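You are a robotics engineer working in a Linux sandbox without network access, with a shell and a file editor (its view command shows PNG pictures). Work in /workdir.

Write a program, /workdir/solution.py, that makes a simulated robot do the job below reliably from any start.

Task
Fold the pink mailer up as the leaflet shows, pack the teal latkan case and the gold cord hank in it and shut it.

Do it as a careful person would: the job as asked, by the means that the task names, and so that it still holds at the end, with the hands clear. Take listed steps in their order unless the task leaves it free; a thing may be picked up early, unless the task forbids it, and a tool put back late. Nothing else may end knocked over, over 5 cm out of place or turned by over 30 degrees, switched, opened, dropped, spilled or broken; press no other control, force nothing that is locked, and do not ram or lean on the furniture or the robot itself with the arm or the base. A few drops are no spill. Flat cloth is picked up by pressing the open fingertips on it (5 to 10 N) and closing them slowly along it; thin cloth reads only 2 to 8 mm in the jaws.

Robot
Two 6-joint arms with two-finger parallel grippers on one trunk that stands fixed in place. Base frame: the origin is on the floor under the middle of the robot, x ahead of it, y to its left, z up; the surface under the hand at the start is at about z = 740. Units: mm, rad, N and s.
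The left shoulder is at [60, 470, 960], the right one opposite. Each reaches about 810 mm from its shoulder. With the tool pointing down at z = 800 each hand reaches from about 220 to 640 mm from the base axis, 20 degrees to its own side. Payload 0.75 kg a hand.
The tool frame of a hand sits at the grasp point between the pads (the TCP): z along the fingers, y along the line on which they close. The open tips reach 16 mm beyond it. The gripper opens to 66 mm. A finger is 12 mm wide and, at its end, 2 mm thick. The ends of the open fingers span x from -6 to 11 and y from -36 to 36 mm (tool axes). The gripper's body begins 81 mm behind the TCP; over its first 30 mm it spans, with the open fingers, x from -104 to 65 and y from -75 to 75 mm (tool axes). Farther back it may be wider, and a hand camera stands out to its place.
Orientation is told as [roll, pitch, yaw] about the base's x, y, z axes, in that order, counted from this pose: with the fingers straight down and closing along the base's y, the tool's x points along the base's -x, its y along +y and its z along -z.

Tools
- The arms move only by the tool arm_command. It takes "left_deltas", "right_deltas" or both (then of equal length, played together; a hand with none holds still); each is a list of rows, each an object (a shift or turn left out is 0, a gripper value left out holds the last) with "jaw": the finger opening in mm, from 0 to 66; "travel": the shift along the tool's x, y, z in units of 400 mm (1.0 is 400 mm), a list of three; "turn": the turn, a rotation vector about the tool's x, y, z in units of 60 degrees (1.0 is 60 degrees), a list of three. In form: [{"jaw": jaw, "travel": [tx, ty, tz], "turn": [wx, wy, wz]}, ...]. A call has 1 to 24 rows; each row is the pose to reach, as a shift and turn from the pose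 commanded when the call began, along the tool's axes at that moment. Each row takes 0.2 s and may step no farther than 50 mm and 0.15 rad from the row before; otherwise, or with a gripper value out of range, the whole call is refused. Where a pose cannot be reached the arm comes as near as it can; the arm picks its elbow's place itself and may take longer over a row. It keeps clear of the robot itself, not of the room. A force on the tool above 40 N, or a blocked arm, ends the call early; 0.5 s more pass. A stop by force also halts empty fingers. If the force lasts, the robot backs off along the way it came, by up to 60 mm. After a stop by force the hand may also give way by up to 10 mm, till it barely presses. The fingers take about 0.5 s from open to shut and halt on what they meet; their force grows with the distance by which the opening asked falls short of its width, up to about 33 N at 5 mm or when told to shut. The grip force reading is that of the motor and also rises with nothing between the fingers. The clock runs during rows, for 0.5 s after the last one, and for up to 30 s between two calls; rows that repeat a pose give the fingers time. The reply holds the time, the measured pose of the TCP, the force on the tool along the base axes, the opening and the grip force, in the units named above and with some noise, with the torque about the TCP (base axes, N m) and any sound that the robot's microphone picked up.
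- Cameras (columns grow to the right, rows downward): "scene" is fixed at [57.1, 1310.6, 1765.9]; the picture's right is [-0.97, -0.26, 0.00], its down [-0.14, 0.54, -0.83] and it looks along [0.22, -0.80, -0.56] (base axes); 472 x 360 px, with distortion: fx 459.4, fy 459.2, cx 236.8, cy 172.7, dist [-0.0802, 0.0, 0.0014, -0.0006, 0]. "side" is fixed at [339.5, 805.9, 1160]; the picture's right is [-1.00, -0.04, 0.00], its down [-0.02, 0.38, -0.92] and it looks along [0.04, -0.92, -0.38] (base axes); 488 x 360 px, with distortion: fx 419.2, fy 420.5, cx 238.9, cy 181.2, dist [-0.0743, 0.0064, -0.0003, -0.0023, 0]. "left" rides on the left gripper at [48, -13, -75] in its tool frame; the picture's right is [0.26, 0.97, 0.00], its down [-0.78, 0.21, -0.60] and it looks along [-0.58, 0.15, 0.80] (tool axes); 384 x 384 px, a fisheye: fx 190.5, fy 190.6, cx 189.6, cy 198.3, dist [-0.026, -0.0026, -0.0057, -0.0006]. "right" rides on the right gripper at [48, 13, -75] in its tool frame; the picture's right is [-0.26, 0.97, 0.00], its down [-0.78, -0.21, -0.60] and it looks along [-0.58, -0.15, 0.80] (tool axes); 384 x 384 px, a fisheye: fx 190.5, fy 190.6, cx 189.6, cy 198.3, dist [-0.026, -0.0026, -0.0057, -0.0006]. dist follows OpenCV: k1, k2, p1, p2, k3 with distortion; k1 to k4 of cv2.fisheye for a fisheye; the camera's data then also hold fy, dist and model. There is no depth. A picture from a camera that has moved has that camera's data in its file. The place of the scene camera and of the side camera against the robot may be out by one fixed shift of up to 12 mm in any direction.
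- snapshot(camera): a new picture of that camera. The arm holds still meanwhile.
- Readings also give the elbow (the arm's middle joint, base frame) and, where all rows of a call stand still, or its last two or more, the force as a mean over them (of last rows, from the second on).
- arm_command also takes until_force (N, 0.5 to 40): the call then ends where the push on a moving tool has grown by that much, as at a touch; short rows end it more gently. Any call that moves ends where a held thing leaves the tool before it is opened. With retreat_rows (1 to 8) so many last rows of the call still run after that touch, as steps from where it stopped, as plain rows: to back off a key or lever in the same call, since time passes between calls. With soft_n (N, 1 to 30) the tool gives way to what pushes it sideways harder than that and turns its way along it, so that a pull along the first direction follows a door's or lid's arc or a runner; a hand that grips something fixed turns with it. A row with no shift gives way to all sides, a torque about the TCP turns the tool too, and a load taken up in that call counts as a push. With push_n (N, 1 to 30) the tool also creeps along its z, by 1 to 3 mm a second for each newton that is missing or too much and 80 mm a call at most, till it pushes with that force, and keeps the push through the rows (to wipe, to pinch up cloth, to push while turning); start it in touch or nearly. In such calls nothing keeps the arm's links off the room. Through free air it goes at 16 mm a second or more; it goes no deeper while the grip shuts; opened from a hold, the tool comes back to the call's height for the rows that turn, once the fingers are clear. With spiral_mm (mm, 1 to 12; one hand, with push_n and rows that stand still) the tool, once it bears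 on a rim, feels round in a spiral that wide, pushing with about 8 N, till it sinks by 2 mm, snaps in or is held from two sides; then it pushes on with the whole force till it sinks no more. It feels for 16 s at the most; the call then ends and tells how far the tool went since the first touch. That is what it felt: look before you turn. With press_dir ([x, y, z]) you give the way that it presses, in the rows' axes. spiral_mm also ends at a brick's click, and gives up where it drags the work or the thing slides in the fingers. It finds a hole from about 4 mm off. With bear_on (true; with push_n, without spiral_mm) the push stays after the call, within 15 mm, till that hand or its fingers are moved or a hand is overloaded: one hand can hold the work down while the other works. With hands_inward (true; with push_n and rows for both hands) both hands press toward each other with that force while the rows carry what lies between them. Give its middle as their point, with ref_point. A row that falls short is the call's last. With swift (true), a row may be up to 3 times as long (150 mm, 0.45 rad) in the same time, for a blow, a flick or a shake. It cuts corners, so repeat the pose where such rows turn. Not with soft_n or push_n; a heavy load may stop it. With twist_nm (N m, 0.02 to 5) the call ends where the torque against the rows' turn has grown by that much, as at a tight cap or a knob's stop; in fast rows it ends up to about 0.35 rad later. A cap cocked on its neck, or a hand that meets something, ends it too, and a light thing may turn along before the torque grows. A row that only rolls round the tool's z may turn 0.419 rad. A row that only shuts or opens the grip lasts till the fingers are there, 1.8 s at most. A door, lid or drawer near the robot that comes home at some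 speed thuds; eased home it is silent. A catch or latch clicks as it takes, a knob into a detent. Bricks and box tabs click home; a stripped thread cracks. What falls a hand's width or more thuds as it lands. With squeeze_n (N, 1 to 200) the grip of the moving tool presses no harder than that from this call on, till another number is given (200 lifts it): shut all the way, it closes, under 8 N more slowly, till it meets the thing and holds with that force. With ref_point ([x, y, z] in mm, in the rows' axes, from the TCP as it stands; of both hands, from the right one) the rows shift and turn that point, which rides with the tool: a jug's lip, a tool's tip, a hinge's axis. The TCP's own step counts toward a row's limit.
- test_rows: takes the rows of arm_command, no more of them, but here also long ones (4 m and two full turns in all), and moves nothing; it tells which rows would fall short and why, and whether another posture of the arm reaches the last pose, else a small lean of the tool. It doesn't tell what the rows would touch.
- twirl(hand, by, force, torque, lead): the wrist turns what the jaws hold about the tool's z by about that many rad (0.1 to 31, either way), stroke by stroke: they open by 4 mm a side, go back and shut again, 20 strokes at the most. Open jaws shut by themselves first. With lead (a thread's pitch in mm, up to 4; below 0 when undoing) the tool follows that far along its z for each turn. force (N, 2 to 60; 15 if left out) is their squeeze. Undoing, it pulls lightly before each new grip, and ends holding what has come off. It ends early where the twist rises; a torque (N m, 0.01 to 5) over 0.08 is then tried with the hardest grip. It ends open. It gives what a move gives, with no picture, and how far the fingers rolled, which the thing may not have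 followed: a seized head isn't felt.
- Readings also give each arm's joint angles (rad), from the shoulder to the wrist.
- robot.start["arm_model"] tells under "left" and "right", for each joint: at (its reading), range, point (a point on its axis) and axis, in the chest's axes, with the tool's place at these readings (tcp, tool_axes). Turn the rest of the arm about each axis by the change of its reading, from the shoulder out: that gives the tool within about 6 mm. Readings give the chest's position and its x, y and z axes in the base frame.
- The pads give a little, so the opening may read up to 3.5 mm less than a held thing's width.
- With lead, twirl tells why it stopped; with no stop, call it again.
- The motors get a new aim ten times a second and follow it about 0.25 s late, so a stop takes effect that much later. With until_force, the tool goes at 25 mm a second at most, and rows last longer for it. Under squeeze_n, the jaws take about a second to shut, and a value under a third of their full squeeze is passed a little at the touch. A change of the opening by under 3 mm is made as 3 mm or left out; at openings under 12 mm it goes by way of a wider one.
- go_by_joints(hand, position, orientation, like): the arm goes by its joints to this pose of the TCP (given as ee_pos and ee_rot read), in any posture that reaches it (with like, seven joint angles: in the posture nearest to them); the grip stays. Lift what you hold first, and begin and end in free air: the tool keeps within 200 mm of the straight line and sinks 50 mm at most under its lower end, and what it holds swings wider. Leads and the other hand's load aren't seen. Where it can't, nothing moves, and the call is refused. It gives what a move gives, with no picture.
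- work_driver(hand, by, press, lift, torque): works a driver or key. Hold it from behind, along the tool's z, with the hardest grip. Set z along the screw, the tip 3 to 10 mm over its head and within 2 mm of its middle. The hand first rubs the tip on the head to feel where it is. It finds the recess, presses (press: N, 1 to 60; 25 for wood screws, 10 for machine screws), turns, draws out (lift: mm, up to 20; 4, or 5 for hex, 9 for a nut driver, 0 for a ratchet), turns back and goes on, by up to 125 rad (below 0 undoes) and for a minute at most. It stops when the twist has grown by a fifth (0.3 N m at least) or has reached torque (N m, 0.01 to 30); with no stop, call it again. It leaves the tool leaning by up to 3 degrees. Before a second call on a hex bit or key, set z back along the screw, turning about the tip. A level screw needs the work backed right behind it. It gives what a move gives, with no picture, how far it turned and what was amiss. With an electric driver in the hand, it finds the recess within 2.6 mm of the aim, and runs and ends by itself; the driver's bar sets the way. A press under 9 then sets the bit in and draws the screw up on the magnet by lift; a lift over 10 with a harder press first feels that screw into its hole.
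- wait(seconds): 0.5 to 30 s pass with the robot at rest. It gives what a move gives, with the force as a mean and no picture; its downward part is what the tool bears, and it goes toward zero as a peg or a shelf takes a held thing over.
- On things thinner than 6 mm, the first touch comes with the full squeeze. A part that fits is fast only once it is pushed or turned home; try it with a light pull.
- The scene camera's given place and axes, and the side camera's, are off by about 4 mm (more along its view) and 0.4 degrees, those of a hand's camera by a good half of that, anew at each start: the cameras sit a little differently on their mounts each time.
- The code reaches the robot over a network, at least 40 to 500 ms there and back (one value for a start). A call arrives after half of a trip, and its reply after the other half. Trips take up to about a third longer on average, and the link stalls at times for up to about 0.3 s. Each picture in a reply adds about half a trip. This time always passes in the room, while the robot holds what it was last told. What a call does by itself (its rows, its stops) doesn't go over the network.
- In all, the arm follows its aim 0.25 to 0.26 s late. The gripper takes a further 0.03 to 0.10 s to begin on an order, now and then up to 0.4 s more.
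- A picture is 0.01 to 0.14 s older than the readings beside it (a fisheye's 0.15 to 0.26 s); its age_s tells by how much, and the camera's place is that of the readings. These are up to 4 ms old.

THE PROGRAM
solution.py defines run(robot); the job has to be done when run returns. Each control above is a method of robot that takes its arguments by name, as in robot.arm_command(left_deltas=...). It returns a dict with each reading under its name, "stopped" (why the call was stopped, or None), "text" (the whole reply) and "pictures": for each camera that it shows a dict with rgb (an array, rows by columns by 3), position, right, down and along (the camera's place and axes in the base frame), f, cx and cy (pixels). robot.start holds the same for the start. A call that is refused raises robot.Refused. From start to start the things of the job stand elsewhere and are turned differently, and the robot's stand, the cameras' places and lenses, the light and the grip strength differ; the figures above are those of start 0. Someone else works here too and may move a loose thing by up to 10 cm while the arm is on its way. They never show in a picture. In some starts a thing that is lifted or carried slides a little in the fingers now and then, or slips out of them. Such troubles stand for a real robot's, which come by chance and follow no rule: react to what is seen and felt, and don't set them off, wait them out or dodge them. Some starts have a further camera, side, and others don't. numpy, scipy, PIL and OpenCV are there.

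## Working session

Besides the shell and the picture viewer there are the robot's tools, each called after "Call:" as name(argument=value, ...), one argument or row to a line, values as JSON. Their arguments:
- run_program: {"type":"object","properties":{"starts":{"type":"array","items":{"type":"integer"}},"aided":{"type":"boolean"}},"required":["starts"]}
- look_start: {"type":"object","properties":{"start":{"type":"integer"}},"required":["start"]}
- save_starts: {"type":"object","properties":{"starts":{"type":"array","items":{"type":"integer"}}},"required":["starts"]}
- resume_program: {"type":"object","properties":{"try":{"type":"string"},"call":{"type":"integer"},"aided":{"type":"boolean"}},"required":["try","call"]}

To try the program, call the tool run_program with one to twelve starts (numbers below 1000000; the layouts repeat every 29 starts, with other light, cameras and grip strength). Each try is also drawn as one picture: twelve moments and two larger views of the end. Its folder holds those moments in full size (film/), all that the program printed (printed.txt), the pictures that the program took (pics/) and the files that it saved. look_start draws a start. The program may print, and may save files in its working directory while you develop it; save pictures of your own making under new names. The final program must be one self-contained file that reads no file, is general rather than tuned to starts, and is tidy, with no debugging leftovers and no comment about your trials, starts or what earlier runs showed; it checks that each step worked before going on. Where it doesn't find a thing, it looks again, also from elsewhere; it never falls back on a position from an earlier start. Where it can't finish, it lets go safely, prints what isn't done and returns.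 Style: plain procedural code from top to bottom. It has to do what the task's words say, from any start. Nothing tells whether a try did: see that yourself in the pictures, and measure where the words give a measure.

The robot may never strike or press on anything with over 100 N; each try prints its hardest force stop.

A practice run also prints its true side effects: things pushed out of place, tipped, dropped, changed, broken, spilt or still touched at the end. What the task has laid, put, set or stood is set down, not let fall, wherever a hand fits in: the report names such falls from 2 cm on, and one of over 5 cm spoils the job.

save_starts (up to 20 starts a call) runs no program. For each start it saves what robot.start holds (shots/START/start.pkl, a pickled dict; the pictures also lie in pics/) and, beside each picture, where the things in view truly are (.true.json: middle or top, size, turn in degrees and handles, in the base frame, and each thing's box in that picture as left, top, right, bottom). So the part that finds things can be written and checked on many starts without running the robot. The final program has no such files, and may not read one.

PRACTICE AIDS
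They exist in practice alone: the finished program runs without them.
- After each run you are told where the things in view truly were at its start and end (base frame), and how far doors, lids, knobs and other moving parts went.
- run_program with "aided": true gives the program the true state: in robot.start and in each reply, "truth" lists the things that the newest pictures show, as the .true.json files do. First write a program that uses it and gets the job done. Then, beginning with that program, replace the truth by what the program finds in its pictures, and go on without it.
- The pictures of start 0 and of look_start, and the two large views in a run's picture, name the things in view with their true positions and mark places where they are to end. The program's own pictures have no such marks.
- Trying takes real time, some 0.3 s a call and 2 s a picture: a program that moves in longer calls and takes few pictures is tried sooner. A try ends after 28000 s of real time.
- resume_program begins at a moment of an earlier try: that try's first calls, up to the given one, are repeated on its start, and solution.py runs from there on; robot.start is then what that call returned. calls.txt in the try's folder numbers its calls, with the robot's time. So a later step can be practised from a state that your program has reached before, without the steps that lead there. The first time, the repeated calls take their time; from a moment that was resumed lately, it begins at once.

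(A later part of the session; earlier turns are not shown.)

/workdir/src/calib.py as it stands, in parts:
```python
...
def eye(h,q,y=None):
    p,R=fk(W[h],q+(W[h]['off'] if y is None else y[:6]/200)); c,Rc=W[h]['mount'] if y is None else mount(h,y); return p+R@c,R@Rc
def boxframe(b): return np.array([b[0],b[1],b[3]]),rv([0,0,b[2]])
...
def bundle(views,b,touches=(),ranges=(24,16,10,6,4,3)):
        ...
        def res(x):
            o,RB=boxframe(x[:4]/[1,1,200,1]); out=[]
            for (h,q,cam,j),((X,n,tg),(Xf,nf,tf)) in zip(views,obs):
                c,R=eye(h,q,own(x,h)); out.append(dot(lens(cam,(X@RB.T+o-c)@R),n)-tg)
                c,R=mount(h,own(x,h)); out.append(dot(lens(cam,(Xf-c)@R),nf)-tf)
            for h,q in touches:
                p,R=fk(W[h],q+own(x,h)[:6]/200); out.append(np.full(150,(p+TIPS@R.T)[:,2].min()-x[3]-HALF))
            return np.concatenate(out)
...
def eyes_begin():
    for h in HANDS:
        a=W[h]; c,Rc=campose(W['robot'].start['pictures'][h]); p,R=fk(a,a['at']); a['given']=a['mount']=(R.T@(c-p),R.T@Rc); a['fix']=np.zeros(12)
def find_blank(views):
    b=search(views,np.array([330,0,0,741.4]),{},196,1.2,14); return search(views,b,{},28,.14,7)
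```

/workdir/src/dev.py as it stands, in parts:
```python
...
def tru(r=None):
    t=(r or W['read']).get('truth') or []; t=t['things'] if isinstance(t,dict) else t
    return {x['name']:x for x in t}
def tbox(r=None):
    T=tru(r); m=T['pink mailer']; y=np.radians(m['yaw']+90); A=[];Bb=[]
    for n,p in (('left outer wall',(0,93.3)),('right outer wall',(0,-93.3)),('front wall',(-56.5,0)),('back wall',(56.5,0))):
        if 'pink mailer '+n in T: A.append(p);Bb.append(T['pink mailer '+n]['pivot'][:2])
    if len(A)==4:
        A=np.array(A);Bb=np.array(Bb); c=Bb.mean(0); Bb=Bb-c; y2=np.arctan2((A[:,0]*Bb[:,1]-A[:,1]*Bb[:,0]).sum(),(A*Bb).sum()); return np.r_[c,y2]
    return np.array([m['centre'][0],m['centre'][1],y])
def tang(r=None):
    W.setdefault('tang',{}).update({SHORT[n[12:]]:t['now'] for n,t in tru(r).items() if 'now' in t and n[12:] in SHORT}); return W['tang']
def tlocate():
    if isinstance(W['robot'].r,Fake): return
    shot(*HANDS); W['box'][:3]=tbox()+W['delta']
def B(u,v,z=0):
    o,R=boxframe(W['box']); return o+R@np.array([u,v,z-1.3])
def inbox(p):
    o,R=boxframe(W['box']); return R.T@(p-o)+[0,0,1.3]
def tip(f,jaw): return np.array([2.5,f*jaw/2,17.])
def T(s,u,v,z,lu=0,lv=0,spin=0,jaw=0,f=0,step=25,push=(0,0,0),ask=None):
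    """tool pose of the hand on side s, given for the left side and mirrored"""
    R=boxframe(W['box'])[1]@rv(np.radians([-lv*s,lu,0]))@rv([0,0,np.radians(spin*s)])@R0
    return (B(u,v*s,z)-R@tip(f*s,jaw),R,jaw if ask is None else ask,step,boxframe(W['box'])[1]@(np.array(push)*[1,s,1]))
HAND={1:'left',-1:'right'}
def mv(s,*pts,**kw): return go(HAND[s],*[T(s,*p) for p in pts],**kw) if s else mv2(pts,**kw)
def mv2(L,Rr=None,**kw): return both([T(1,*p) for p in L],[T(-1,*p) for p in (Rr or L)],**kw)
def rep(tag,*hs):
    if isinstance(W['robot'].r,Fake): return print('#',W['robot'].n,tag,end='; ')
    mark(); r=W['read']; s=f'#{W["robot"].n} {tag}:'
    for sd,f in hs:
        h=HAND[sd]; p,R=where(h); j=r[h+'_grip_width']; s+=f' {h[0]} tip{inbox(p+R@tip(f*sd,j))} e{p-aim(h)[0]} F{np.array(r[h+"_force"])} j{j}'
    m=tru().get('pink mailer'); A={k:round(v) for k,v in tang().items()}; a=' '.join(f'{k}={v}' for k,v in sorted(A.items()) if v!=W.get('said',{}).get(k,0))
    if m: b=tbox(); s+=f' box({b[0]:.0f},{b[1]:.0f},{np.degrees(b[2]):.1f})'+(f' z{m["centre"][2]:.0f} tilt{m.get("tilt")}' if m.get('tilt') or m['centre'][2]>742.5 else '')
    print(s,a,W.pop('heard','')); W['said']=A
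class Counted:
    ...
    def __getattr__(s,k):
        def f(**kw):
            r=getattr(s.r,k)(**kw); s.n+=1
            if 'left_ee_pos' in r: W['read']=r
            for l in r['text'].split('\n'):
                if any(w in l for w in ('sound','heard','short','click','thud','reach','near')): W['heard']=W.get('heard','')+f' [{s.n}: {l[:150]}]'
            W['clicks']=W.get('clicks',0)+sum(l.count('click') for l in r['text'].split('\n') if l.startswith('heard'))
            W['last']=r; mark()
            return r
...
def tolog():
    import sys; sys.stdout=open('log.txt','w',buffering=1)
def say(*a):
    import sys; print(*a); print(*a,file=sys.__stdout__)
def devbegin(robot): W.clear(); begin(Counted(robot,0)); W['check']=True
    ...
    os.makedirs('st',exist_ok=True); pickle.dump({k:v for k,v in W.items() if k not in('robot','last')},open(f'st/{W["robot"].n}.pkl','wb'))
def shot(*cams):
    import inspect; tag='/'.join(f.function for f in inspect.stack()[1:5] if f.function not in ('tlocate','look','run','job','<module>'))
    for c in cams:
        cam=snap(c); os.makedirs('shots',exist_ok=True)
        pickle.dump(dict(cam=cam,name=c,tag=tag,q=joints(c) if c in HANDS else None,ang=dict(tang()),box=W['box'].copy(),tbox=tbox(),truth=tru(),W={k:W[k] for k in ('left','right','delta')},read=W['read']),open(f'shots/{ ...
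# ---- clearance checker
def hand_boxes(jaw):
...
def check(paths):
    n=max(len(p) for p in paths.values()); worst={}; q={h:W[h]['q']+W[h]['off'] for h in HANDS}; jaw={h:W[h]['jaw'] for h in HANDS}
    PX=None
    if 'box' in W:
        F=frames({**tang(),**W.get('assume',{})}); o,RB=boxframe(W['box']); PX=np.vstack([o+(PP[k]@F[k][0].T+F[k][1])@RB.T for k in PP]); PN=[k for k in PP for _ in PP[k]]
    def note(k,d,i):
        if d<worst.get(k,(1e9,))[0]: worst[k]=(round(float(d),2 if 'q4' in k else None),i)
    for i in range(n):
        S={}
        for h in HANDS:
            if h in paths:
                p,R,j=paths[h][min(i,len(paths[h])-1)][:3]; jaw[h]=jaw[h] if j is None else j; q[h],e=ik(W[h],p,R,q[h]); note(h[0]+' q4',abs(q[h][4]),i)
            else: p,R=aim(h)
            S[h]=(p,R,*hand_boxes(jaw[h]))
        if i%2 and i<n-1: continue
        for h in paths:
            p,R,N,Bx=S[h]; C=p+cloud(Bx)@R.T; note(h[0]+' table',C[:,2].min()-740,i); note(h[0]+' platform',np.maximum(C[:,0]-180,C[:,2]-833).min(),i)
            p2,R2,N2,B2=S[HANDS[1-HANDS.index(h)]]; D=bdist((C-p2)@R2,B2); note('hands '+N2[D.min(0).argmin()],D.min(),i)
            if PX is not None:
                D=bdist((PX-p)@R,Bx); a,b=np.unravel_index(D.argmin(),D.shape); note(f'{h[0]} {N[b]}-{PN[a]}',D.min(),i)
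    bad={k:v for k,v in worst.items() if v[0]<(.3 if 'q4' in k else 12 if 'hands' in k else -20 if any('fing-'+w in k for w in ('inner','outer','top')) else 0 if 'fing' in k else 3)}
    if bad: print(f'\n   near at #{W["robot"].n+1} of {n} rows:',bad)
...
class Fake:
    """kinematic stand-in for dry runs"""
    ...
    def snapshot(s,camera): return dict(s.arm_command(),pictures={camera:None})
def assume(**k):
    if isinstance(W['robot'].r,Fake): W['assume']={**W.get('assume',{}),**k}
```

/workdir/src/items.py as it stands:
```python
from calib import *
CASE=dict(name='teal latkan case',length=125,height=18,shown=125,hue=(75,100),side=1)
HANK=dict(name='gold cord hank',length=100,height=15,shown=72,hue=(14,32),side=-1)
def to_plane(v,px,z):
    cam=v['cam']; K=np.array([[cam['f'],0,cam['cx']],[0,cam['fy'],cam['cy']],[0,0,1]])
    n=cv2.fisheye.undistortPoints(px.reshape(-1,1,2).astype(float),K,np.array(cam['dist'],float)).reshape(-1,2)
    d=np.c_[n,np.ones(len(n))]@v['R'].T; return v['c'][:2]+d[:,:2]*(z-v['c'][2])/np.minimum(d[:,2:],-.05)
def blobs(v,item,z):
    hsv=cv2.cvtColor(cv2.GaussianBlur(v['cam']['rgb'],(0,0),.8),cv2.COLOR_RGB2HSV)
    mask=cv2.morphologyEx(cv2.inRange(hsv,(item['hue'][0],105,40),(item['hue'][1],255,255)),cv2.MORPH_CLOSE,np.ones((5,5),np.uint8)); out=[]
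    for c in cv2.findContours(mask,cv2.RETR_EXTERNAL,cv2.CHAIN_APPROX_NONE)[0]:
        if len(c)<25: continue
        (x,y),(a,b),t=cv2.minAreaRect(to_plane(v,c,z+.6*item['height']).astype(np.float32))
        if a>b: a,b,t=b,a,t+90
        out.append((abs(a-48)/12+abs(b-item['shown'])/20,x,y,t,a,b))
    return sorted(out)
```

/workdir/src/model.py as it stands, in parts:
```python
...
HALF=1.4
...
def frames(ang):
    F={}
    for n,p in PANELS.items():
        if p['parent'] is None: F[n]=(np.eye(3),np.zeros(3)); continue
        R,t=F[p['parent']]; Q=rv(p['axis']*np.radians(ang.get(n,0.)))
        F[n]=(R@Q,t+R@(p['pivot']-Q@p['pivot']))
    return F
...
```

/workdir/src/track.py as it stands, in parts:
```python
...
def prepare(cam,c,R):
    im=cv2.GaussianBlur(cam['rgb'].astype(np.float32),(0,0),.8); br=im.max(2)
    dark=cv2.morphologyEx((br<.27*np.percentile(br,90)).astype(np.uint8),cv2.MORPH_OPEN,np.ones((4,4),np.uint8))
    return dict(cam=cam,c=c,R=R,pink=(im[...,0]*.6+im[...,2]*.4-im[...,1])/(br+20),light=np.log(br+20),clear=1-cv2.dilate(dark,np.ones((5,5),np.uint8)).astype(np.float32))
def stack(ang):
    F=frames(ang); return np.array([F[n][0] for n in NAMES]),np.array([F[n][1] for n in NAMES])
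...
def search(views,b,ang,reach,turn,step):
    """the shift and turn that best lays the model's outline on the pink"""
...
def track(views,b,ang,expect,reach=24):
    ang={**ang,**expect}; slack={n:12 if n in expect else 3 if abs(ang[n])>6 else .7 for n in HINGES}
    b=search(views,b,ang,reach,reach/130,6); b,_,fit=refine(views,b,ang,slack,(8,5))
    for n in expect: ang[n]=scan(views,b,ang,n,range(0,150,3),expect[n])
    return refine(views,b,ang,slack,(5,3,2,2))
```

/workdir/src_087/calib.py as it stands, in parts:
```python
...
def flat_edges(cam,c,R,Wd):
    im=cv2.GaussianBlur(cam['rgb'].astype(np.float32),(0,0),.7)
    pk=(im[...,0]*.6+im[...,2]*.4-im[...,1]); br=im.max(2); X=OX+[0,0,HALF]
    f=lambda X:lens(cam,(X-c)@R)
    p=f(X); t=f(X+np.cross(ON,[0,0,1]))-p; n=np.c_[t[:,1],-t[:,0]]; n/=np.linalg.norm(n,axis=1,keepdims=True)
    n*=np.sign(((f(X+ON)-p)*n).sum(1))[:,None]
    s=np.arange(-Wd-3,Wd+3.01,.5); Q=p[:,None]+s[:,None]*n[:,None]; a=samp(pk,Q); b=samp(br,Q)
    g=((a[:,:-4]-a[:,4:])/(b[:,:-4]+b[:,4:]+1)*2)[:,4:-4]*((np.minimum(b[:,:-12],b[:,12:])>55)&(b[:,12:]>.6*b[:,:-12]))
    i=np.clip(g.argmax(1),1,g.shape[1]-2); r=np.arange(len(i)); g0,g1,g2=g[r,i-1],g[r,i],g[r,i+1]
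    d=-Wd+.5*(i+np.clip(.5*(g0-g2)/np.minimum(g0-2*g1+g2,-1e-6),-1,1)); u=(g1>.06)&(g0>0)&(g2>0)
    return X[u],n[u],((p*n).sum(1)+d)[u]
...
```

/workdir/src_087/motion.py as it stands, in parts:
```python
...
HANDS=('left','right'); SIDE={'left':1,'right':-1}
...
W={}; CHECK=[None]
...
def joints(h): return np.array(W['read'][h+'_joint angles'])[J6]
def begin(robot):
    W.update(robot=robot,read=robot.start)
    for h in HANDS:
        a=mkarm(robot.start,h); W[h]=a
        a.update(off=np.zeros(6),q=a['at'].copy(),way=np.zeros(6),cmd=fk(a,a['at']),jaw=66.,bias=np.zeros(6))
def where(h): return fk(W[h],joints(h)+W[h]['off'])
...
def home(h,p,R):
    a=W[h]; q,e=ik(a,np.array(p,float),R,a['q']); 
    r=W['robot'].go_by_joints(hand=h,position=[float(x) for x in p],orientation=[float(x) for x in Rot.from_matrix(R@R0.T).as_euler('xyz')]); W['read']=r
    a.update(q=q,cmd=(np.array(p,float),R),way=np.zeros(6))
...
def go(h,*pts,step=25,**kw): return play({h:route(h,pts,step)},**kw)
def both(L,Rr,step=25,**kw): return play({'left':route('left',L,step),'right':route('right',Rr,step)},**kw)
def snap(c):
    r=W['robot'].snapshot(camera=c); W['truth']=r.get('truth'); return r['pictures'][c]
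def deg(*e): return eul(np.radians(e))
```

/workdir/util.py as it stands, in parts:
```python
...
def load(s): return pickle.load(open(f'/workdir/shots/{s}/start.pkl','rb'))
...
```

```bash
cd /workdir && cp src/fold.py src_087/fold_091.py && cat > src/fold.py <<'E'
from dev import *
from items import *
class Failed(Exception): pass
def cs(a): return np.array([np.cos(np.radians(a)),np.sin(np.radians(a))])
def key(name,s): return name+'RL'[s>0]
def ang(n): return W['ang'][n]
def know(**a): W['ang'].update(a)
def expect(**a): W['ang'].update(a); W['unsure']|=set(a)
def wait(t): W['read']=W['robot'].wait(seconds=t)
def width(s): return W['read'][HAND[s]+'_grip_width']
def can(h,p,R):
    a=W[h]; q,e=ik(a,p,R,a['q']+a['off']); q=q-a['off']
    return e<1e-3 and (q>a['rng'][:,0]+.05).all() and (q<a['rng'][:,1]-.05).all() and q[2]>.45 and abs(q[4])>.3
def picture(h):
    cam=snap(h); keep(h,cam); return cam
def views(*hands):
    wait(.5); return [prepare(picture(h),*eye(h,joints(h))) for h in hands or HANDS]
def see(*hands):
    if fake(): return
    V=views(*hands); unsure={n:ang(n) for n in W['unsure']}
    for reach in (24,120):
        b,a,fit=track(V,W['box'],W['ang'],unsure,reach); seen(b,a,fit,unsure)
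        if fit>.5: W.update(box=b,ang=a,unsure=set()); return True
    return False
def eyes(spin=0): return (0,145,175,-10,20,spin,66)
def look(spin=0):
    mv(0,eyes(spin)); see()
def down(x,y,z,yaw=0,jaw=66,step=25):
    R=rv([0,0,np.radians(yaw)])@R0; return (np.array([x,y,W['box'][3]-HALF+z])-R@tip(0,0),R,jaw,step)
def calibrate(poses,touch):
    V=[]; T_=[]
    for p in poses:
        mv(0,p+(66,)); wait(.5); V+=[(h,joints(h),picture(h),W['read'][h+'_grip_width']) for h in HANDS]
    r=bundle(V,W['box']); print('bundle',r,W['box'])
    if touch:
        P=lambda z,st=25,F=0:(0,110,z,0,10,0,0,0,st,(0,0,-F))
        mv(0,P(60),P(9),P(2.5,3),*[P(2.5,3,9)]*3); wait(.5); T_=[(h,joints(h)) for h in HANDS]; rep('touch',(1,0),(-1,0)); mv(0,P(5),P(60)); r=bundle(V,W['box'],T_,(3,3)); print('bundle',r,W['box'])
    return r
def spot(s,goal,u,v,lu,lv):
    b0=W['box'].copy()
    for p in [(u,v,lu,lv),(u,v,0,5),(30,v,0,0),(u,145,-8,lv+5),(u,190,-12,lv+8),(-30,195,-20,lv+12)]:
        ok=True
        for b in (goal,b0[:3]):
            W['box'][:3]=b; ok=ok and all(can(HAND[s],*T(s,p[0],p[1],z,p[2],p[3])[:2]) for z in (-10,100))
        if ok: return p
    raise Failed('the mailer is out of reach')
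def drag(goal,u,v,lu,lv):
    b0=W['box'].copy(); P={s:spot(s,goal,u,v,lu,lv) for s in (1,-1)}; Q=lambda s,z,st=25,F=0:(*P[s][:2],z,*P[s][2:],0,0,0,st,(0,0,-F))
    mv2(*[[Q(s,100),Q(s,9),Q(s,2,4),Q(s,2,4,11)] for s in (1,-1)]); L=[];Rr=[]
    for t in np.linspace(0,1,12)[1:]:
        W['box'][:3]=b0[:3]+t*(np.array(goal)-b0[:3]); L.append(T(1,*Q(1,2,10,11))); Rr.append(T(-1,*Q(-1,2,10,11)))
    both(L,Rr); rep('pulled',(1,0),(-1,0)); mv2(*[[Q(s,4),Q(s,100)] for s in (1,-1)])
def place(x,y,u=0,v=110,lu=0,lv=15,slack=1):
    for i in range(5):
        if (np.abs(W['box'][:3]-[x,y,0])<np.array([6,9,.05])*slack).all(): return
        drag([x,y,0],u,v,lu,lv); look()
    raise Failed('the mailer does not follow')
def hold(s,u,v,lu=0,lv=20,spin=0,push=(0,0,-16)):
    mv(s,(u,v,100,lu,lv,spin,0),(u,v,9,lu,lv,spin,0),(u,v,2.8,lu,lv,spin,0,0,4),(u,v,2.8,lu,lv,spin,0,0,4,push)); W['held']=(u,v,100,lu,lv,spin,0)
    rep('hold',(s,0))
def unhold(s): mv(s,W['held'][:2]+(5,)+W['held'][3:],W['held'],(0,150,110,0,15,W['held'][5],0))
def park(s,*spins): mv(s,*[(15,150,125,0,15,sp,0) for sp in spins or (0,)])
def flap_pose(u,v,out,side=0,lu=0):
    c,n=cs(out)
    return lambda xz,lv=12,st=6,j=30,F=(0,0): (u-n*xz[0],v+c*xz[0],xz[1]+1.4,-n*(lv-4)+lu,c*lv+side,out,j,1,st,(-n*F[0],c*F[0],F[1]))
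def lift_edge(s,names,P,L,first,n):
    mv(s,P((L+10,100),12,25),P((L+10,6),12,25),P((L+6,-1.4),12,4,30,(0,-4)),P((L-1,-1.4),12,3,30,(-.4*n,-4)),P((L-1,-1.4),12,3,30,(-1.2*n,-4)),P((L-1,-1.4),12,3,30,(-n,0)),
       *[P((L-1)*cs(a)-[0,1.4],12,8,30,-n*np.interp(a,[20,45],[1,.5])*cs(a)+n/5*cs(a+90)) for a in (1.5,3,4.5,6,7.5,9,11,13,15.5,18,21,24,*range(27,first+1,4))]); rep('lifted',(s or 1,1),(-s or -1,0))
    mv(s,*[P((L+14)*cs(a),12,12) for a in np.linspace(first-10,8,5)]); expect(**dict.fromkeys(names,18)); see(); rep('free')
def sweep(P,L,last,d,jaw=30,lean=28,force=2,first=8):
    path=[]
    for a in range(first,last+1,4):
        xz=L*cs(a)-d*cs(max(a,72)); path.append(P((xz[0],max(xz[1],1) if a<90 else xz[1]),np.interp(a,[72,150],[12,lean]),8,np.interp(a,[60,110],[jaw,30]),force*np.interp(a,[15,40,90,180],[0,.6,1,1.6])*cs(a+90)))
    return path
def back_ear(s):
    k=key('bear',s); P=flap_pose(84,90,0); L=51
    for i in range(4):
        if ang(k)>78: return
        place(308,-3,slack=2.5); park(s); hold(-s,30,48,0,14); first=8
        if ang(k)<30:
            for n in (8.5,10,11.5):
                if ang(k)<11: lift_edge(s,[k],P,L,56,n)
        else: first=int(ang(k)-12)//4*4
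        if ang(k)>=11:
            path=sweep(P,L,184,14.3,first=first)
            if first>8: mv(s,path[0][:2]+(100,)+path[0][3:8])
            mv(s,*path[::2],path[-1]); rep('over',(s,1),(-s,0)); wait(6+8*i)
            mv(s,*[p[:8]+(14,) for p in path[:-29:-4]],P((L+4)*cs(65),12,14)); expect(**{k:88})
        mv(s,P((L*.8,100),12,25)); unhold(-s); look()
    raise Failed('a back ear is not folded')
def ear_grip(s,a,jaw,back=0,step=8,push=(0,0,0),tilt=12):
    RB=boxframe(W['box'])[1]; Q=rv([0,-np.radians(a),0])@rv([-s*np.radians(tilt),0,0])
    R=RB@Q@rv([0,np.radians(W['grip'][0]),0])@rv([0,0,W['grip'][1]*s])@R0
    return (B(56.5,s*90,1.4)+RB@Q@[38,0,32]+RB@[-.35*back,0,back],R,jaw,step,RB@np.array(push))
def raise_back(s,a0,a1,rel=38,spin=0,push=0):
    h=HAND[s]; W['grip']=(rel,np.radians(spin))
    go(h,ear_grip(s,a0,56,60,25),ear_grip(s,a0,56,0,15)); go(h,ear_grip(s,a0,0)); rep('gripped',(s,0))
    go(h,ear_grip(s,a0,0,0,8,(0,0,-push)),*[ear_grip(s,a,0,0,8,(0,0,-push)) for a in np.linspace(a0,a1,12)]); rep('raised',(s,0),(-s,0))
def leave_back(s,a1,a0):
    h=HAND[s]
    if a0!=a1: go(h,*[ear_grip(s,a,0) for a in np.linspace(a1,a0,6)])
    go(h,ear_grip(s,a0,56)); go(h,ear_grip(s,a0,56,70,25)); rep('left')
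def back_set():
    for i in range(3):
        if ang('back')>38: return
        place(306,-5,slack=1.5); hold(1,-8,44,-15,17); raise_back(-1,ang('back'),90+4*i,38,0,4); wait(15); leave_back(-1,90+4*i,56); park(-1); unhold(1); expect(back=43); look(); rep('set')
    raise Failed('the back wall is not up')
def front_ear(s,dwell=14):
    def P(a,r=33,z=44,j=56,st=9): return (-62+r*cs(a)[1],90+r*cs(a)[0],z,-8,10,90,j,-1,st)
    H=lambda lu:(-20,30,2.8,lu,20,0,0,0,4,(-2,0,-16))
    park(s,90); hold(-s,-20,30,0,20,0,(0,0,-16)); mv(-s,H(-15))
    mv(s,P(-32,38,110,56,25),P(-32,38,44,56,20),*[P(a) for a in range(-15,91,15)]); mv(-s,H(0)); rep('half',(s,-1))
    mv(s,P(105),P(120),*[(-35.5,62,44,-8,10,90,j,-1,6) for j in (44,32,25,25)]); rep('pushed',(s,-1),(-s,0)); wait(dwell)
    mv(s,*[(u,62,44,-8,10,90,j,1,6) for u,j in ((-60,34),(-59,44),(-58,54),(-57,62),(-57,62),(-63,62))],(-66,62,110,-8,10,90,62,1,25)); expect(**{key('fear',s):88})
    unhold(-s); park(s,0); look(); rep('free')
def front_lift(N=9,first=45):
    L=62
    def P(xz,st=8,F=(0,0),side=0,turn=8):
        return (-56.5-xz[0]-5*cs(max(turn,0))[1],18+5*cs(side)[0],xz[1]+1.4-5*cs(side)[1],-8,side,90+turn,66,1,st,(-F[0],.25*F[0],F[1]))
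    H=lambda n,z=2.8,F=20:(17,19,z,0,28,0,0,0,4,(-.6*n,-.2*n,-F))
    def up(a,n=N,side=0,turn=8): return P((L-1)*cs(a)-[0,1.4],8,-n*cs(a)+2*cs(a+90),side,turn)
    mv2([P((L+10,100),25),P((L+10,6),25)],[H(0,60,0)[:8]+(25,),H(0,9,0)[:8]+(15,)])
    for l,r in [(P((L+6,-1.4),4,(0,-4)),H(0,2.8,0)),(P((L+3,-1.4),4,(0,-4)),H(0))]: mv2([l],[r])
    K=((.4,4),(.8,4),(1.1,4),(1.1,2),(1,0)); mv2([P((L-1,-1.4),3,(-k*N,-z)) for k,z in K],[H(k*N) for k,z in K]); rep('pushed',(1,1),(-1,0))
    mv(1,*[up(a) for a in (1.5,3,4.5,6,7.5,9)]); rep('lifted',(1,1))
    mv(1,*[up(9,N,sd) for sd in range(2,21,2)]); rep('rolled',(1,1))
    mv(1,*[up(9,N,20,t) for t in range(6,-7,-2)]); rep('turned',(1,1))
    for A in ((11,13,15.5,18,21,24),range(27,first+1,3)):
        n=[N*np.interp(a,[20,45],[1,.5]) for a in A]
        mv2([up(a,k,20,-6) for a,k in zip(A,n)],[H(k) for k in n]); rep('lifted',(1,1),(-1,0))
    mv2([P((L+14)*cs(a),12,(0,0),20,0) for a in np.linspace(first-10,10,5)],[H(0)]); expect(front=14); see(); rep('free')
    mv(-1,(17,19,3,0,28,0,0),(17,28,12,0,24,0,0)); rep('let go',(-1,0))
def front_over(last,first):
    P=flap_pose(-56.5,42,90,18); path=sweep(P,62,last,21,66,18,5.5,first)
    mv(-1,(17,37,9,0,20,0,0),(17,37,2.8,0,20,0,0,0,3),(17,37,2.8,0,20,0,0,0,4,(-4,0,-18))); W['held']=(17,37,100,0,20,0,0); rep('hold',(-1,0))
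    if first>8: mv(1,path[0][:2]+(100,)+path[0][3:8])
    for part in (path[:4],path[4:-14:2],path[-14::2]+path[-1:]):
        if part: mv(1,*part); rep('sweep',(1,1),(-1,0))
    wait(20); rep('held',(1,1))
    mv(1,*[p[:8]+(14,) for p in path[:-14:-4]],P((18,46),14,14,50),P((26,60),12,14,60),P((26,100),12,25,60)); expect(front=86)
def front_wall():
    last=140
    for i in range(5):
        if ang('front')>83.5: return
        place(383,0,-5,105,-5,12,1+.3*(i>0)); park(1,0,90)
        if ang('front')<8:
            front_lift(9+i)
            if ang('front')>=8: front_over(last,8)
            else: mv(1,(-130,40,100,-8,10,90,66)); W['held']=(17,28,100,0,24,0,0); mv(-1,W['held']); W['held']=None
        else:
            last+=4; mv(-1,(17,37,100,0,20,0,0)); front_over(last,max(int(ang('front')-16)//4*4,12))
        if W['held']: unhold(-1)
        park(1,90,0); look(); rep('front')
    raise Failed('the front wall is not up')
def set_tops(u=6):
    LR=((1,1),(-1,1)); P=flap_pose(u,160,0,0,0); lift_edge(0,['innerL','innerR'],P,63,59,8)
    need('innerL',9); need('innerR',9)
    path=sweep(P,63,76,24); mv(0,*path[::2],path[-1])
    Q=lambda v,z,lv,j,F=0,H=0,st=6:(u,v,z,0,lv,0,j,-1,st,(0,-H,-F))
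    mv(0,Q(143,25,8,28),Q(143,8,8,28),Q(143,4,8,28,0,0,3),Q(143,4,8,21,0,2),Q(142,4,8,21,0,4),Q(141,4,8,21,0,6),Q(141,4,8,21,0,6)); rep('centred',*LR); know(innerL=60,innerR=60,topL=14,topR=14); see()
    mv(0,Q(141.5,2.8,6,21,14,6))
    mv(0,*[Q(142,2.8,lv,j,15,H) for lv,j,H in ((4,20,6),(-3,19,7),(-10,18,10),(-17,15,14),(-23,12,18)) for _ in range(4)]); rep('pushed',*LR)
    wait(20); rep('dwell',*LR)
    mv(0,Q(142,2.8,-23,14,10,0),Q(140,2.8,-15,28,6),Q(138,3,-5,44,2),Q(136,8,2,54)); mv(0,Q(136,30,5,56,st=15),Q(136,100,5,56,st=25)); know(innerL=6,innerR=6); expect(topL=72,topR=72); look(); rep('open')
def need(name,lo,hi=999):
    if not lo<=ang(name)<=hi: raise Failed(f'{name} is {ang(name)}')
def hold_back(s):
    raise_back(s,ang('back'),91,60,-179,12); expect(back=88); a=91
    for i in range(3):
        see(); e=88.5-ang('back')
        if abs(e)<1.5: break
        a+=e; go(HAND[s],ear_grip(s,a,0,0,8,(0,0,-12))); expect(back=88.5); rep('trim',(s,0))
def deep(lv,j,ask=None,F=0,z=26,u=-20,lu=-20): return (u,94.8,z,lu,lv,0,j,1,6,(0,0,-F),ask)
def pinch_side(s):
    mv(s,deep(22,32,z=32,u=-36,lu=-9),deep(12,32,z=32,u=-34,lu=-13),deep(4,33,z=29,u=-26,lu=-18),deep(-4,34)); rep('deep',(s,1))
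    mv(s,*[deep(-5,28,24,2,24)]*2,*[deep(-6,23,14,2,24)]*2)
    for i in range(8):
        mv(s,*[deep(-6,max(width(s)-4,10),0,2,24)]*4); rep('toggle',(s,1))
        if width(s)<11: break
    else: raise Failed('a side wall does not fold in')
    mv(s,*[deep(-5,10,0,0)]*2); know(**{key('outer',s):90,key('top',s):85,key('inner',s):95,key('fear',s):90,key('bear',s):90})
def ratchet(s):
    clicks=W['clicks']
    for i in range(6):
        mv(s,*[deep(-4,10,9.5,0,28)]*3,deep(5,10,9.5,0,28)); mv(s,*[deep(5,10,0,0,28)]*4,*[deep(-6,10,0,4,27)]*2); rep('stroke',(s,1))
        if W['clicks']>=clicks+2 or fake(): return
    raise Failed('no click')
def wall_pose(v,z,lv,jaw,F=(0,0),f=1,st=6): return (-30,93.3+v,z,np.interp(lv,[5,20],[-12,-8]),lv,0,jaw,f,st,(0,*F))
def raise_outer(s,last=80,dwell=10):
    f0=np.clip(ang(key('top',s))+ang(key('inner',s)),78,95)
    def P(a,j=0,r=38,F=0,st=8):
        f=min(max(f0,a+62),116); return (-34,*((93.3,1.4)+63*cs(a)+r*cs(f)),-12,90-f,0,j,0,st,(0,*F*cs(a+90)))
    mv(s,P(0,44,125,0,25),P(0,44,75,0,25),P(0,44)); mv(s,*[P(0)]*4); rep('gripped',(s,0),(-s,0))
    mv(s,*[P(a,0,38,3) for a in range(4,last+1,4)]); rep('raised',(s,0),(-s,0)); wait(dwell)
    mv(s,*[P(a) for a in np.linspace(last,44,6)],*[P(44,40)]*3,P(44,40,80,0,15)); mv(s,eyes()); expect(**{key('outer',s):43})
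def roll(s):
    P=wall_pose
    mv(s,P(110,90,45,60,st=25),P(88,32,45,60,st=20),P(44,31,45,60,st=8)); rep('straddle',(s,1))
    mv(s,P(30,40,45,60),P(12,45,45,60),P(3.5,44,45,60)); rep('upright',(s,1))
    mv(s,P(3.5,38,38,62),P(3.5,33,30,62),P(3.5,32,22,62)); rep('over',(s,1))
    mv(s,*[P(np.interp(j,[20,56],[1.5,3]),32,22,j) for j in range(56,27,-4)]); rep('hooked',(s,1)); know(**{key('outer',s):90,key('top',s):80,key('inner',s):80})
def side_walls():
    park(1); hold(-1,12,34,0,18,0,(0,-2,-15)); raise_outer(1); unhold(-1); look(); need('outerL',30)
    park(-1,0,-90,-179); hold_back(-1); roll(1); pinch_side(1); ratchet(1)
    mv(1,*[deep(-4,10,9.5,0,28)]*3,deep(3,10,9.5,0,28)); mv(1,*[deep(3,10,0,0,28)]*4,deep(3,10,0,8,28)); rep('holding',(1,1)); know(front=89,back=90)
    leave_back(-1,91,91); park(-1,-179,-90,0); mv(-1,eyes()); see(); rep('parked',(1,1))
    raise_outer(-1); see(); need('outerR',30); roll(-1); pinch_side(-1); ratchet(-1)
    mv(0,*[deep(-3,10,9.5,0,28)]*3,deep(3,30,30,0,28)); rep('open',(1,1),(-1,1))
    mv(0,deep(5,30,30,0,60,-32),(-40,110,130,-15,10,0,30)); look(); rep('up')
def find_item(it):
    s=it['side']; h=HAND[s]
    for x,y in (it.get('at',(390,s*320)),(400,s*240),(470,s*400),(300,s*400),(300,s*240)):
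        for i in range(3):
            go(h,down(np.clip(x+40,300,500),y,170)); found=blobs(views(h)[0],it,W['box'][3]) if not fake() else [(0,x,y,90,0,0)]; print(found[:1])
            if not found or found[0][0]>7: break
            miss=np.hypot(found[0][1]-x,found[0][2]-y); x,y=found[0][1:3]
            if found[0][0]<1 and miss<70: it.update(at=(x,y),yaw=found[0][3]); return
    raise Failed(f'the {it["name"]} is not found')
def grab(it):
    s=it['side']; h=HAND[s]; z=it['height']-10
    for i in range(4):
        find_item(it); x,y=it['at']; yaw=s*((s*(it['yaw']-90)+110)%180-110)
        go(h,down(*(x,y)+15*cs(yaw),110,yaw)); found=blobs(views(h)[0],it,W['box'][3]) if not fake() else [(0,x,y,yaw+90,0,0)]; print(found[:1])
        if not found or found[0][0]>1.3 or np.hypot(found[0][1]-x,found[0][2]-y)>15: continue
        x,y=found[0][1:3]; yaw+=(found[0][3]-yaw)%180-90
        go(h,down(x,y,70,yaw),down(x,y,z+15,yaw),down(x,y,z,yaw,66,5)); go(h,*[down(x,y,z,yaw,0)]*6,squeeze_n=12); rep('gripped',(s,0))
        if 40<width(s)<50 or fake(): return x,y,z,yaw
        go(h,*[down(x,y,z,yaw)]*3,down(x,y,110,yaw),squeeze_n=200)
    raise Failed(f'the {it["name"]} cannot be gripped')
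def clear_item(it):
    s=it['side']; h=HAND[s]
    for i in range(3):
        find_item(it); c,n=np.abs(cs(it['yaw']))
        if s*it['at'][1]-23*n-it['length']/2*c>265: return
        x,y,z,yaw=grab(it); it['at']=x1,y1=np.clip(x,340,410),s*max(s*y,320)
        go(h,down(x,y,z+9,yaw,0,5),down(x1,y1,z+9,yaw,0,15),down(x1,y1,z+9,0,0),down(x1,y1,z,0,0,4)); rep('moved',(s,0))
        go(h,*[down(x1,y1,z)]*3,down(x1,y1,110),squeeze_n=200)
def pack(it,below,lean=20,at=20):
    s=it['side']; h=HAND[s]; x,y,z,yaw=grab(it)
    low=below+z+13; A=lambda d,j=0,st=15:(at-d*cs(lean)[1],0,low+d*cs(lean)[0],-lean,0,-90,j,0,st)
    go(h,down(x,y,40,yaw,0,10),down(x,y,120,yaw,0),T(s,-30,220,130,-lean/2,0,-90,0),T(s,*A(115,0,25))); rep('above',(s,0))
    mv(s,A(15),A(0,0,5),A(0)); rep('down',(s,0)); print(tru().get(it['name']))
    mv(s,*[A(0,52)]*3,squeeze_n=200); mv(s,A(15,52,5),A(115,52),(-30,170,140,-10,5,-45,52),(-30,170,140,0,10,0,52)); rep('packed'); look()
def front_pose(z,j,F=0,st=25,back=0): return (-57-back,22+.23*(z-42),z,-1,13,90,j,0,st,(0,0,-F))
def hold_front(s):
    P=front_pose
    mv(s,(-75,190,130,0,10,0,30),(-75,190,130,0,10,90,30),P(100,30,back=20),P(80,30),P(42,30,0,12)); mv(s,*[P(42,0)]*4,P(42,0,8)); rep('front held',(s,0))
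def free_front(s):
    P=front_pose
    mv(s,*[P(43,26)]*3,P(80,26,0,15),P(100,26,back=20),(-75,190,130,0,10,90,30),(-75,190,140,0,10,0,40))
def lid_pose(s,uz,lean,jaw,f=0,F=0,st=8,v=35,lv=14,ask=None):
    RB=boxframe(W['box'])[1]; R=RB@rv([0,-np.radians(lean),0])@rv([-s*np.radians(lv),0,0])@rv([0,0,-s*np.pi/2])@R0
    return (B(uz[0],s*v,uz[1])-R@tip(f*s,jaw),R,jaw if ask is None else ask,st,np.array([0,0,-F]))
HINGE=np.array([56.5,64.3]); RIDGE=HINGE+[0,109.6]
def break_tuck(s,last=80):
    h=HAND[s]; P=lambda f,j,d=4,F=0,st=8:lid_pose(s,RIDGE+d*cs(90+f),f,j,0,F,st,35+.25*d)
    mv(s,(-40,190,200,0,10,-90,40),(20,110,250,0,14,-90,40)); go(h,P(0,40,72,0,20),P(0,40)); go(h,*[P(0,0)]*4,P(0,0,4,10)); rep('gripped',(s,0))
    go(h,*[P(f,0,4,10) for f in range(10,last+1,10)]); rep('bent',(s,0)); wait(5)
    go(h,P(60,0,4,6),P(42,0),*[P(42,30)]*3,P(42,30,80,0,15),P(30,30,90,0,15)); expect(tuck=42); see(); rep('free')
def vee(s,lam,f,F=0,r=85,d=39):
    a=HINGE+109.6*cs(90+lam)+d*cs(90+lam+f)+1.4*cs(lam+f); b=HINGE+r*cs(90+lam)+1.4*cs(lam); e=b-a
    return lid_pose(s,b,np.degrees(np.arctan2(e[1],e[0])),np.hypot(*e),1,F,6)
def fold_tuck(s):
    h=HAND[s]; P=lambda f,d=39,st=8:lid_pose(s,RIDGE+d*cs(90+f)+1.4*cs(f),np.interp(f,[90,120],[0,-6]),np.interp(f,[90,125],[62,42]),-1,np.interp(f,[40,70,100,125],[0,4,4,0]),st)
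    go(h,lid_pose(s,(16,245),0,62,-1,0,15),lid_pose(s,(25,218),0,62,-1,0,15),*[P(f) for f in range(45,91,9)]); rep('swept',(s,-s))
    go(h,*[P(f) for f in range(100,126,5)],*[vee(s,0,128)]*3); rep('vee',(s,s))
def wing(s,last=166,dwell=15,w=38):
    def G(a,j,z=137,st=8,f=0,lu=0,spin=None,off=0):
        uv=np.array([56.5,82])+w*cs(a+90)+off*cs(a); return (*uv,z,lu,-.45*lu,a-90 if spin is None else spin,j,f,st)
    mv(s,(-20,190,190,0,5,0,40),(56.5,190,185,0,0,-90,40),G(0,40,175,15),G(0,40)); mv(s,*[G(0,0)]*4); rep('gripped',(s,0))
    mv(s,*[G(a,0,spin=a-90+min(a,10)) for a in range(5,46,5)]); rep('twist',(s,0),(-s,0))
    mv(s,*[G(a,0,spin=a-80) for a in range(50,86,5)]); rep('twist',(s,0),(-s,0))
    Q=lambda a,j=40:G(a,j,135,8,1,np.interp(a,[85,140],[0,-22]),np.interp(a,[85,140],[5,-15]),np.interp(a,[85,150],[1.4,6]))
    mv(s,*[Q(85,j) for j in (10,20,30,40)],*[Q(a) for a in np.linspace(90,last,10)]); rep('over',(s,1),(-s,0)); wait(dwell); rep('dwell')
    mv(s,*[Q(a) for a in np.linspace(last,85,6)],G(85,40,135,8,1,0,5,12),G(85,40,185,15,1,0,5,12),(-30,170,190,0,10,0,40)); expect(**{key('wing',s):91}); rep('wing')
def shut_lid(s):
    h=HAND[s]; P=lambda lam,F,lean,jaw:lid_pose(s,HINGE+r*cs(90+lam)+1.4*cs(lam),lean,jaw,1,F,6)
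    for A in ((0,3,6,10,15,20),range(25,46,5)): go(h,*[vee(s,a,128,np.interp(a,[0,4,20,60],[3,8,6,3])) for a in A]); rep('lid',(s,s))
    W['box'][:2]-=18*cs(np.degrees(W['box'][2])); know(tuck=145); expect(lid=34); see()
    p,R=where(h); t=inbox(p+R@tip(1,width(s)))[::2]-HINGE; r=np.hypot(*t); a0=np.degrees(np.arctan2(-t[0],t[1]))+1; print('r',r,'a0',a0)
    go(h,*[P(a,4,a-26,W[h]['jaw']) for a in np.linspace(a0,72,8)]); rep('lid',(s,s))
    go(h,P(72,2,35,40),P(73,2,20,50),P(74,2,6,58)); rep('opened',(s,s))
    go(h,*[P(a,3,6,58) for a in (80,80,85,85,88,88,90,90)],*[P(90,10,6,58)]*3); rep('press',(s,s))
    go(h,P(90,0,6,58),P(80,0,6,58)); mv(s,(-20,35,130,0,10,-90,58),(-20,200,160,0,10,-45,58)); know(tuck=89); expect(lid=91)
def opening(robot):
    devbegin(robot); eyes_begin(); W.update(ang=dict.fromkeys(HINGES,0.),unsure=set(),clicks=0)
    W['box']=find_blank([prepare(robot.start['pictures'][h],*eye(h,joints(h))) for h in HANDS]); b=W['box'].copy(); rep('found')
    for h in HANDS: home(h,[350,SIDE[h]*200,900],R0)
    V=[]
    for x,y,z,e in ((370,140,930,(-15,10,0)),(390,130,860,(-15,5,-35)),(330,140,880,(-5,-10,30))):
        both(*[[([x,b[1]*.5+s*y,z],deg(s*e[0],e[1],s*e[2]),66)] for s in (1,-1)]); wait(.5); V+=[(h,joints(h),picture(h),W['read'][h+'_grip_width']) for h in HANDS]
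    print('bundle',bundle(V,b),W['box']); sync()
    for it in (CASE,HANK): it.pop('at',0); clear_item(it)
    both(*[[([350,k*170+b[1]*.5,920],deg(-15*k,5,0),66)] for k in (1,-1)]); see()
    place(310,0,slack=2.5); calibrate([(0,145,175,-10,20,0),(-10,110,40,-15,5,30),(70,110,120,0,0,0),(10,130,110,-10,10,-80)],True); sync(); look()
def closing():
    for s in (1,-1):
        hold_front(-s); see(); wing(s); free_front(-s); look(-35); need(key('wing',s),70)
    mv(-1,(-30,190,170,-10,22,-20,66)); break_tuck(1); need('tuck',25); fold_tuck(1); shut_lid(1); look(); wait(10); rep('end')
def part1(robot):
    opening(robot); place(308,-3); back_ear(1); back_ear(-1); back_set(); front_wall()
    for s in (1,-1): place(383,0,0,120,0,15,2); front_ear(s); need(key('fear',s),70)
def part2():
    place(360,3,0,120,0,15); set_tops(); need('topL',45); need('topR',45); side_walls()
def part3(): pack(CASE,2.8); pack(HANK,20.8); closing()
def job(robot): part1(robot); part2(); part3()
def guarded(f,*a):
    import traceback,time; t=time.time(); tolog()
    try: f(*a); say('DONE',W['robot'].n,W.get('clicks'),round(time.time()-t))
    except BaseException as e:
        print(traceback.format_exc()); say('FAILED',W['robot'].n,repr(e)[:150],[x.name for x in traceback.extract_tb(e.__traceback__)][2:6],round(time.time()-t))
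E
python3 - <<'E'
s=open('/workdir/src/dev.py').read()
a=s.index('def tlocate'); b=s.index('def B(')
s=s[:a]+'''def fake(): return isinstance(W['robot'].r,Fake)
def sync():
    if tru(): W['delta']=W['box'][:3]-tbox(); print('delta',W['delta']*[1,1,57.3])
def seen(b,a,fit,unsure):
    if 'pink mailer' not in tru(): return print(f'  see fit {fit:.2f}',b[:3]*[1,1,57.3],{h:round(a[h]) for h in unsure})
    t=tang(); print(f'  see#{W["robot"].n} fit {fit:.2f}',(b[:3]-tbox()-W.get('delta',0))*[1,1,57.3],' '.join(f"{h}{'*'*(h in unsure)}={t[h]:.0f}{a[h]-t[h]:+.0f}" for h in t if abs(a[h]-t[h])>3.5 or h in unsure))
def keep(c,cam):
    import inspect; tag='/'.join(f.function for f in inspect.stack()[1:8] if f.function not in ('picture','views','see','look','run','job','<module>','<listcomp>')); os.makedirs('shots',exist_ok=True)
    pickle.dump(dict(cam=cam,name=c,tag=tag,q=joints(c),ang=dict(tang()),est=dict(W['ang']),unsure=set(W['unsure']),box=W['box'].copy(),tbox=tbox() if 'pink mailer' in tru() else None,truth=tru(),W={k:W.get(k) for k in ('left','right','delta')},read=W['read']),open(f'shots/{W["robot"].n}.pkl','wb'))
'''+s[b:]
a=s.index('def shot('); b=s.index('# ---- clearance')
s=s[:a]+s[b:]
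s=s.replace("F=frames({**tang(),**W.get('assume',{})})","F=frames(W['ang'])").replace("z-1.3","z-HALF").replace("[0,0,1.3]","[0,0,HALF]")
s=s[:s.index('def assume')]
s=s.replace("            if 'left_ee_pos' in r: W['read']=r\n","            if 'left_ee_pos' in r: W['read']=r if r.get('truth') or not W['read'].get('truth') else {**r,'truth':W['read']['truth']}\n")
open('/workdir/src/dev.py','w').write(s)
s=open('/workdir/src/calib.py').read().replace("x[3]-HALF))","x[3]-HALF+.6))"); open('/workdir/src/calib.py','w').write(s)
s=open('/workdir/src/track.py').read().replace("b=search(views,b,ang,reach,reach/130,6); b,_,fit","b=search(views,b,ang,reach,min(reach/130,.5),6 if reach<40 else 12); b,_,fit"); open('/workdir/src/track.py','w').write(s)
E
cat > solution.py <<'E'
import sys; sys.path.insert(0,'/workdir/src')
from fold import *
def run(robot): guarded(job,robot)
E
cat > /tmp/d2.py <<'E'
import sys,os; sys.path.insert(0,'/workdir/src'); sys.path.insert(0,'/workdir'); os.makedirs('/tmp/dry',exist_ok=True); os.chdir('/tmp/dry')
import fold,dev; from fold import *
from util import load
def fakejob():
    S=load(10); begin(Counted(Fake(S),0)); eyes_begin(); W.update(ang=dict.fromkeys(HINGES,0.),unsure=set(),clicks=0,box=np.array([310,0,0,741.4]),check=True)
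    for h in HANDS: W[h]['q']=ik(W[h],np.array([350,SIDE[h]*200,900.]),R0,W[h]['q'])[0]
    for p in [(0,145,175,-10,20,0),(-10,110,40,-15,5,30),(70,110,120,0,0,0),(10,130,110,-10,10,-80),(0,110,60,0,10,0)]: mv(0,p+(66,))
    look(); place(308,-3); back_ear(1); back_ear(-1); back_set(); front_wall()
    for s in (1,-1): place(383,0,0,120,0,15,2); front_ear(s)
    part2(); part3()
guarded(fakejob)
E
cp /tmp/d2.py dry.py; python3 dry.py; grep -E "near|Error" /tmp/dry/log.txt | cut -c1-150
```

```text
DONE 222 0 8
   near at #48 of 3 rows: {'r fing-bearR': (-1, 2)}
   near at #49 of 4 rows: {'r fing-bearR': (-1, 0)}
   near at #50 of 6 rows: {'r fing-bearR': (-1, 0)}
   near at #54 of 6 rows: {'r fing-bearR': (-1, 0)}
   near at #55 of 7 rows: {'r fing-bearR': (-1, 0)}
   near at #56 of 6 rows: {'r fing-bearR': (-1, 0)}
   near at #57 of 5 rows: {'r fing-bearR': (-1, 0)}
   near at #69 of 3 rows: {'r fing-front': (-6, 2)}
   near at #71 of 3 rows: {'r fing-front': (-1, 0)}
   near at #80 of 3 rows: {'l fing-front': (-6, 2)}
   near at #82 of 3 rows: {'l fing-front': (-1, 0)}
   near at #99 of 24 rows: {'l fing-fearL': (-4, 23), 'r fing-fearR': (-4, 23)}
   near at #101 of 10 rows: {'l fing-fearL': (-5, 0), 'r fing-fearR': (-5, 0)}
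   near at #144 of 6 rows: {'r d405-wingR': (-4, 4)}
   near at #145 of 8 rows: {'r d405-wingR': (-4, 7)}
   near at #146 of 8 rows: {'r d405-wingR': (-1, 0)}
   near at #159 of 33 rows: {'hands fing': (-1, 32)}
   near at #161 of 11 rows: {'hands fing': (-1, 0)}
   near at #163 of 28 rows: {'hands fing': (-1, 8)}
   near at #170 of 33 rows: {'hands fing': (1, 32)}
   near at #172 of 11 rows: {'hands fing': (-1, 0)}
   near at #174 of 28 rows: {'hands fing': (-1, 8)}
   near at #209 of 16 rows: {'l fing-tuck': (-9, 2)}
   near at #213 of 10 rows: {'l fing-tuck': (-3, 9)}
   near at #214 of 9 rows: {'l fing-tuck': (-8, 8)}
   near at #215 of 10 rows: {'l fing-tuck': (-9, 0)}
   near at #216 of 20 rows: {'l fing-tuck': (-3, 12)}
   near at #217 of 8 rows: {'l fing-tuck': (-9, 6)}
   near at #218 of 14 rows: {'l fing-lid': (-9, 0), 'l fing-tuck': (-9, 4)}
   near at #219 of 5 rows: {'l fing-lid': (-9, 0), 'l fing-tuck': (-9, 2)}
   near at #220 of 11 rows: {'l fing-lid': (-8, 0)}
```

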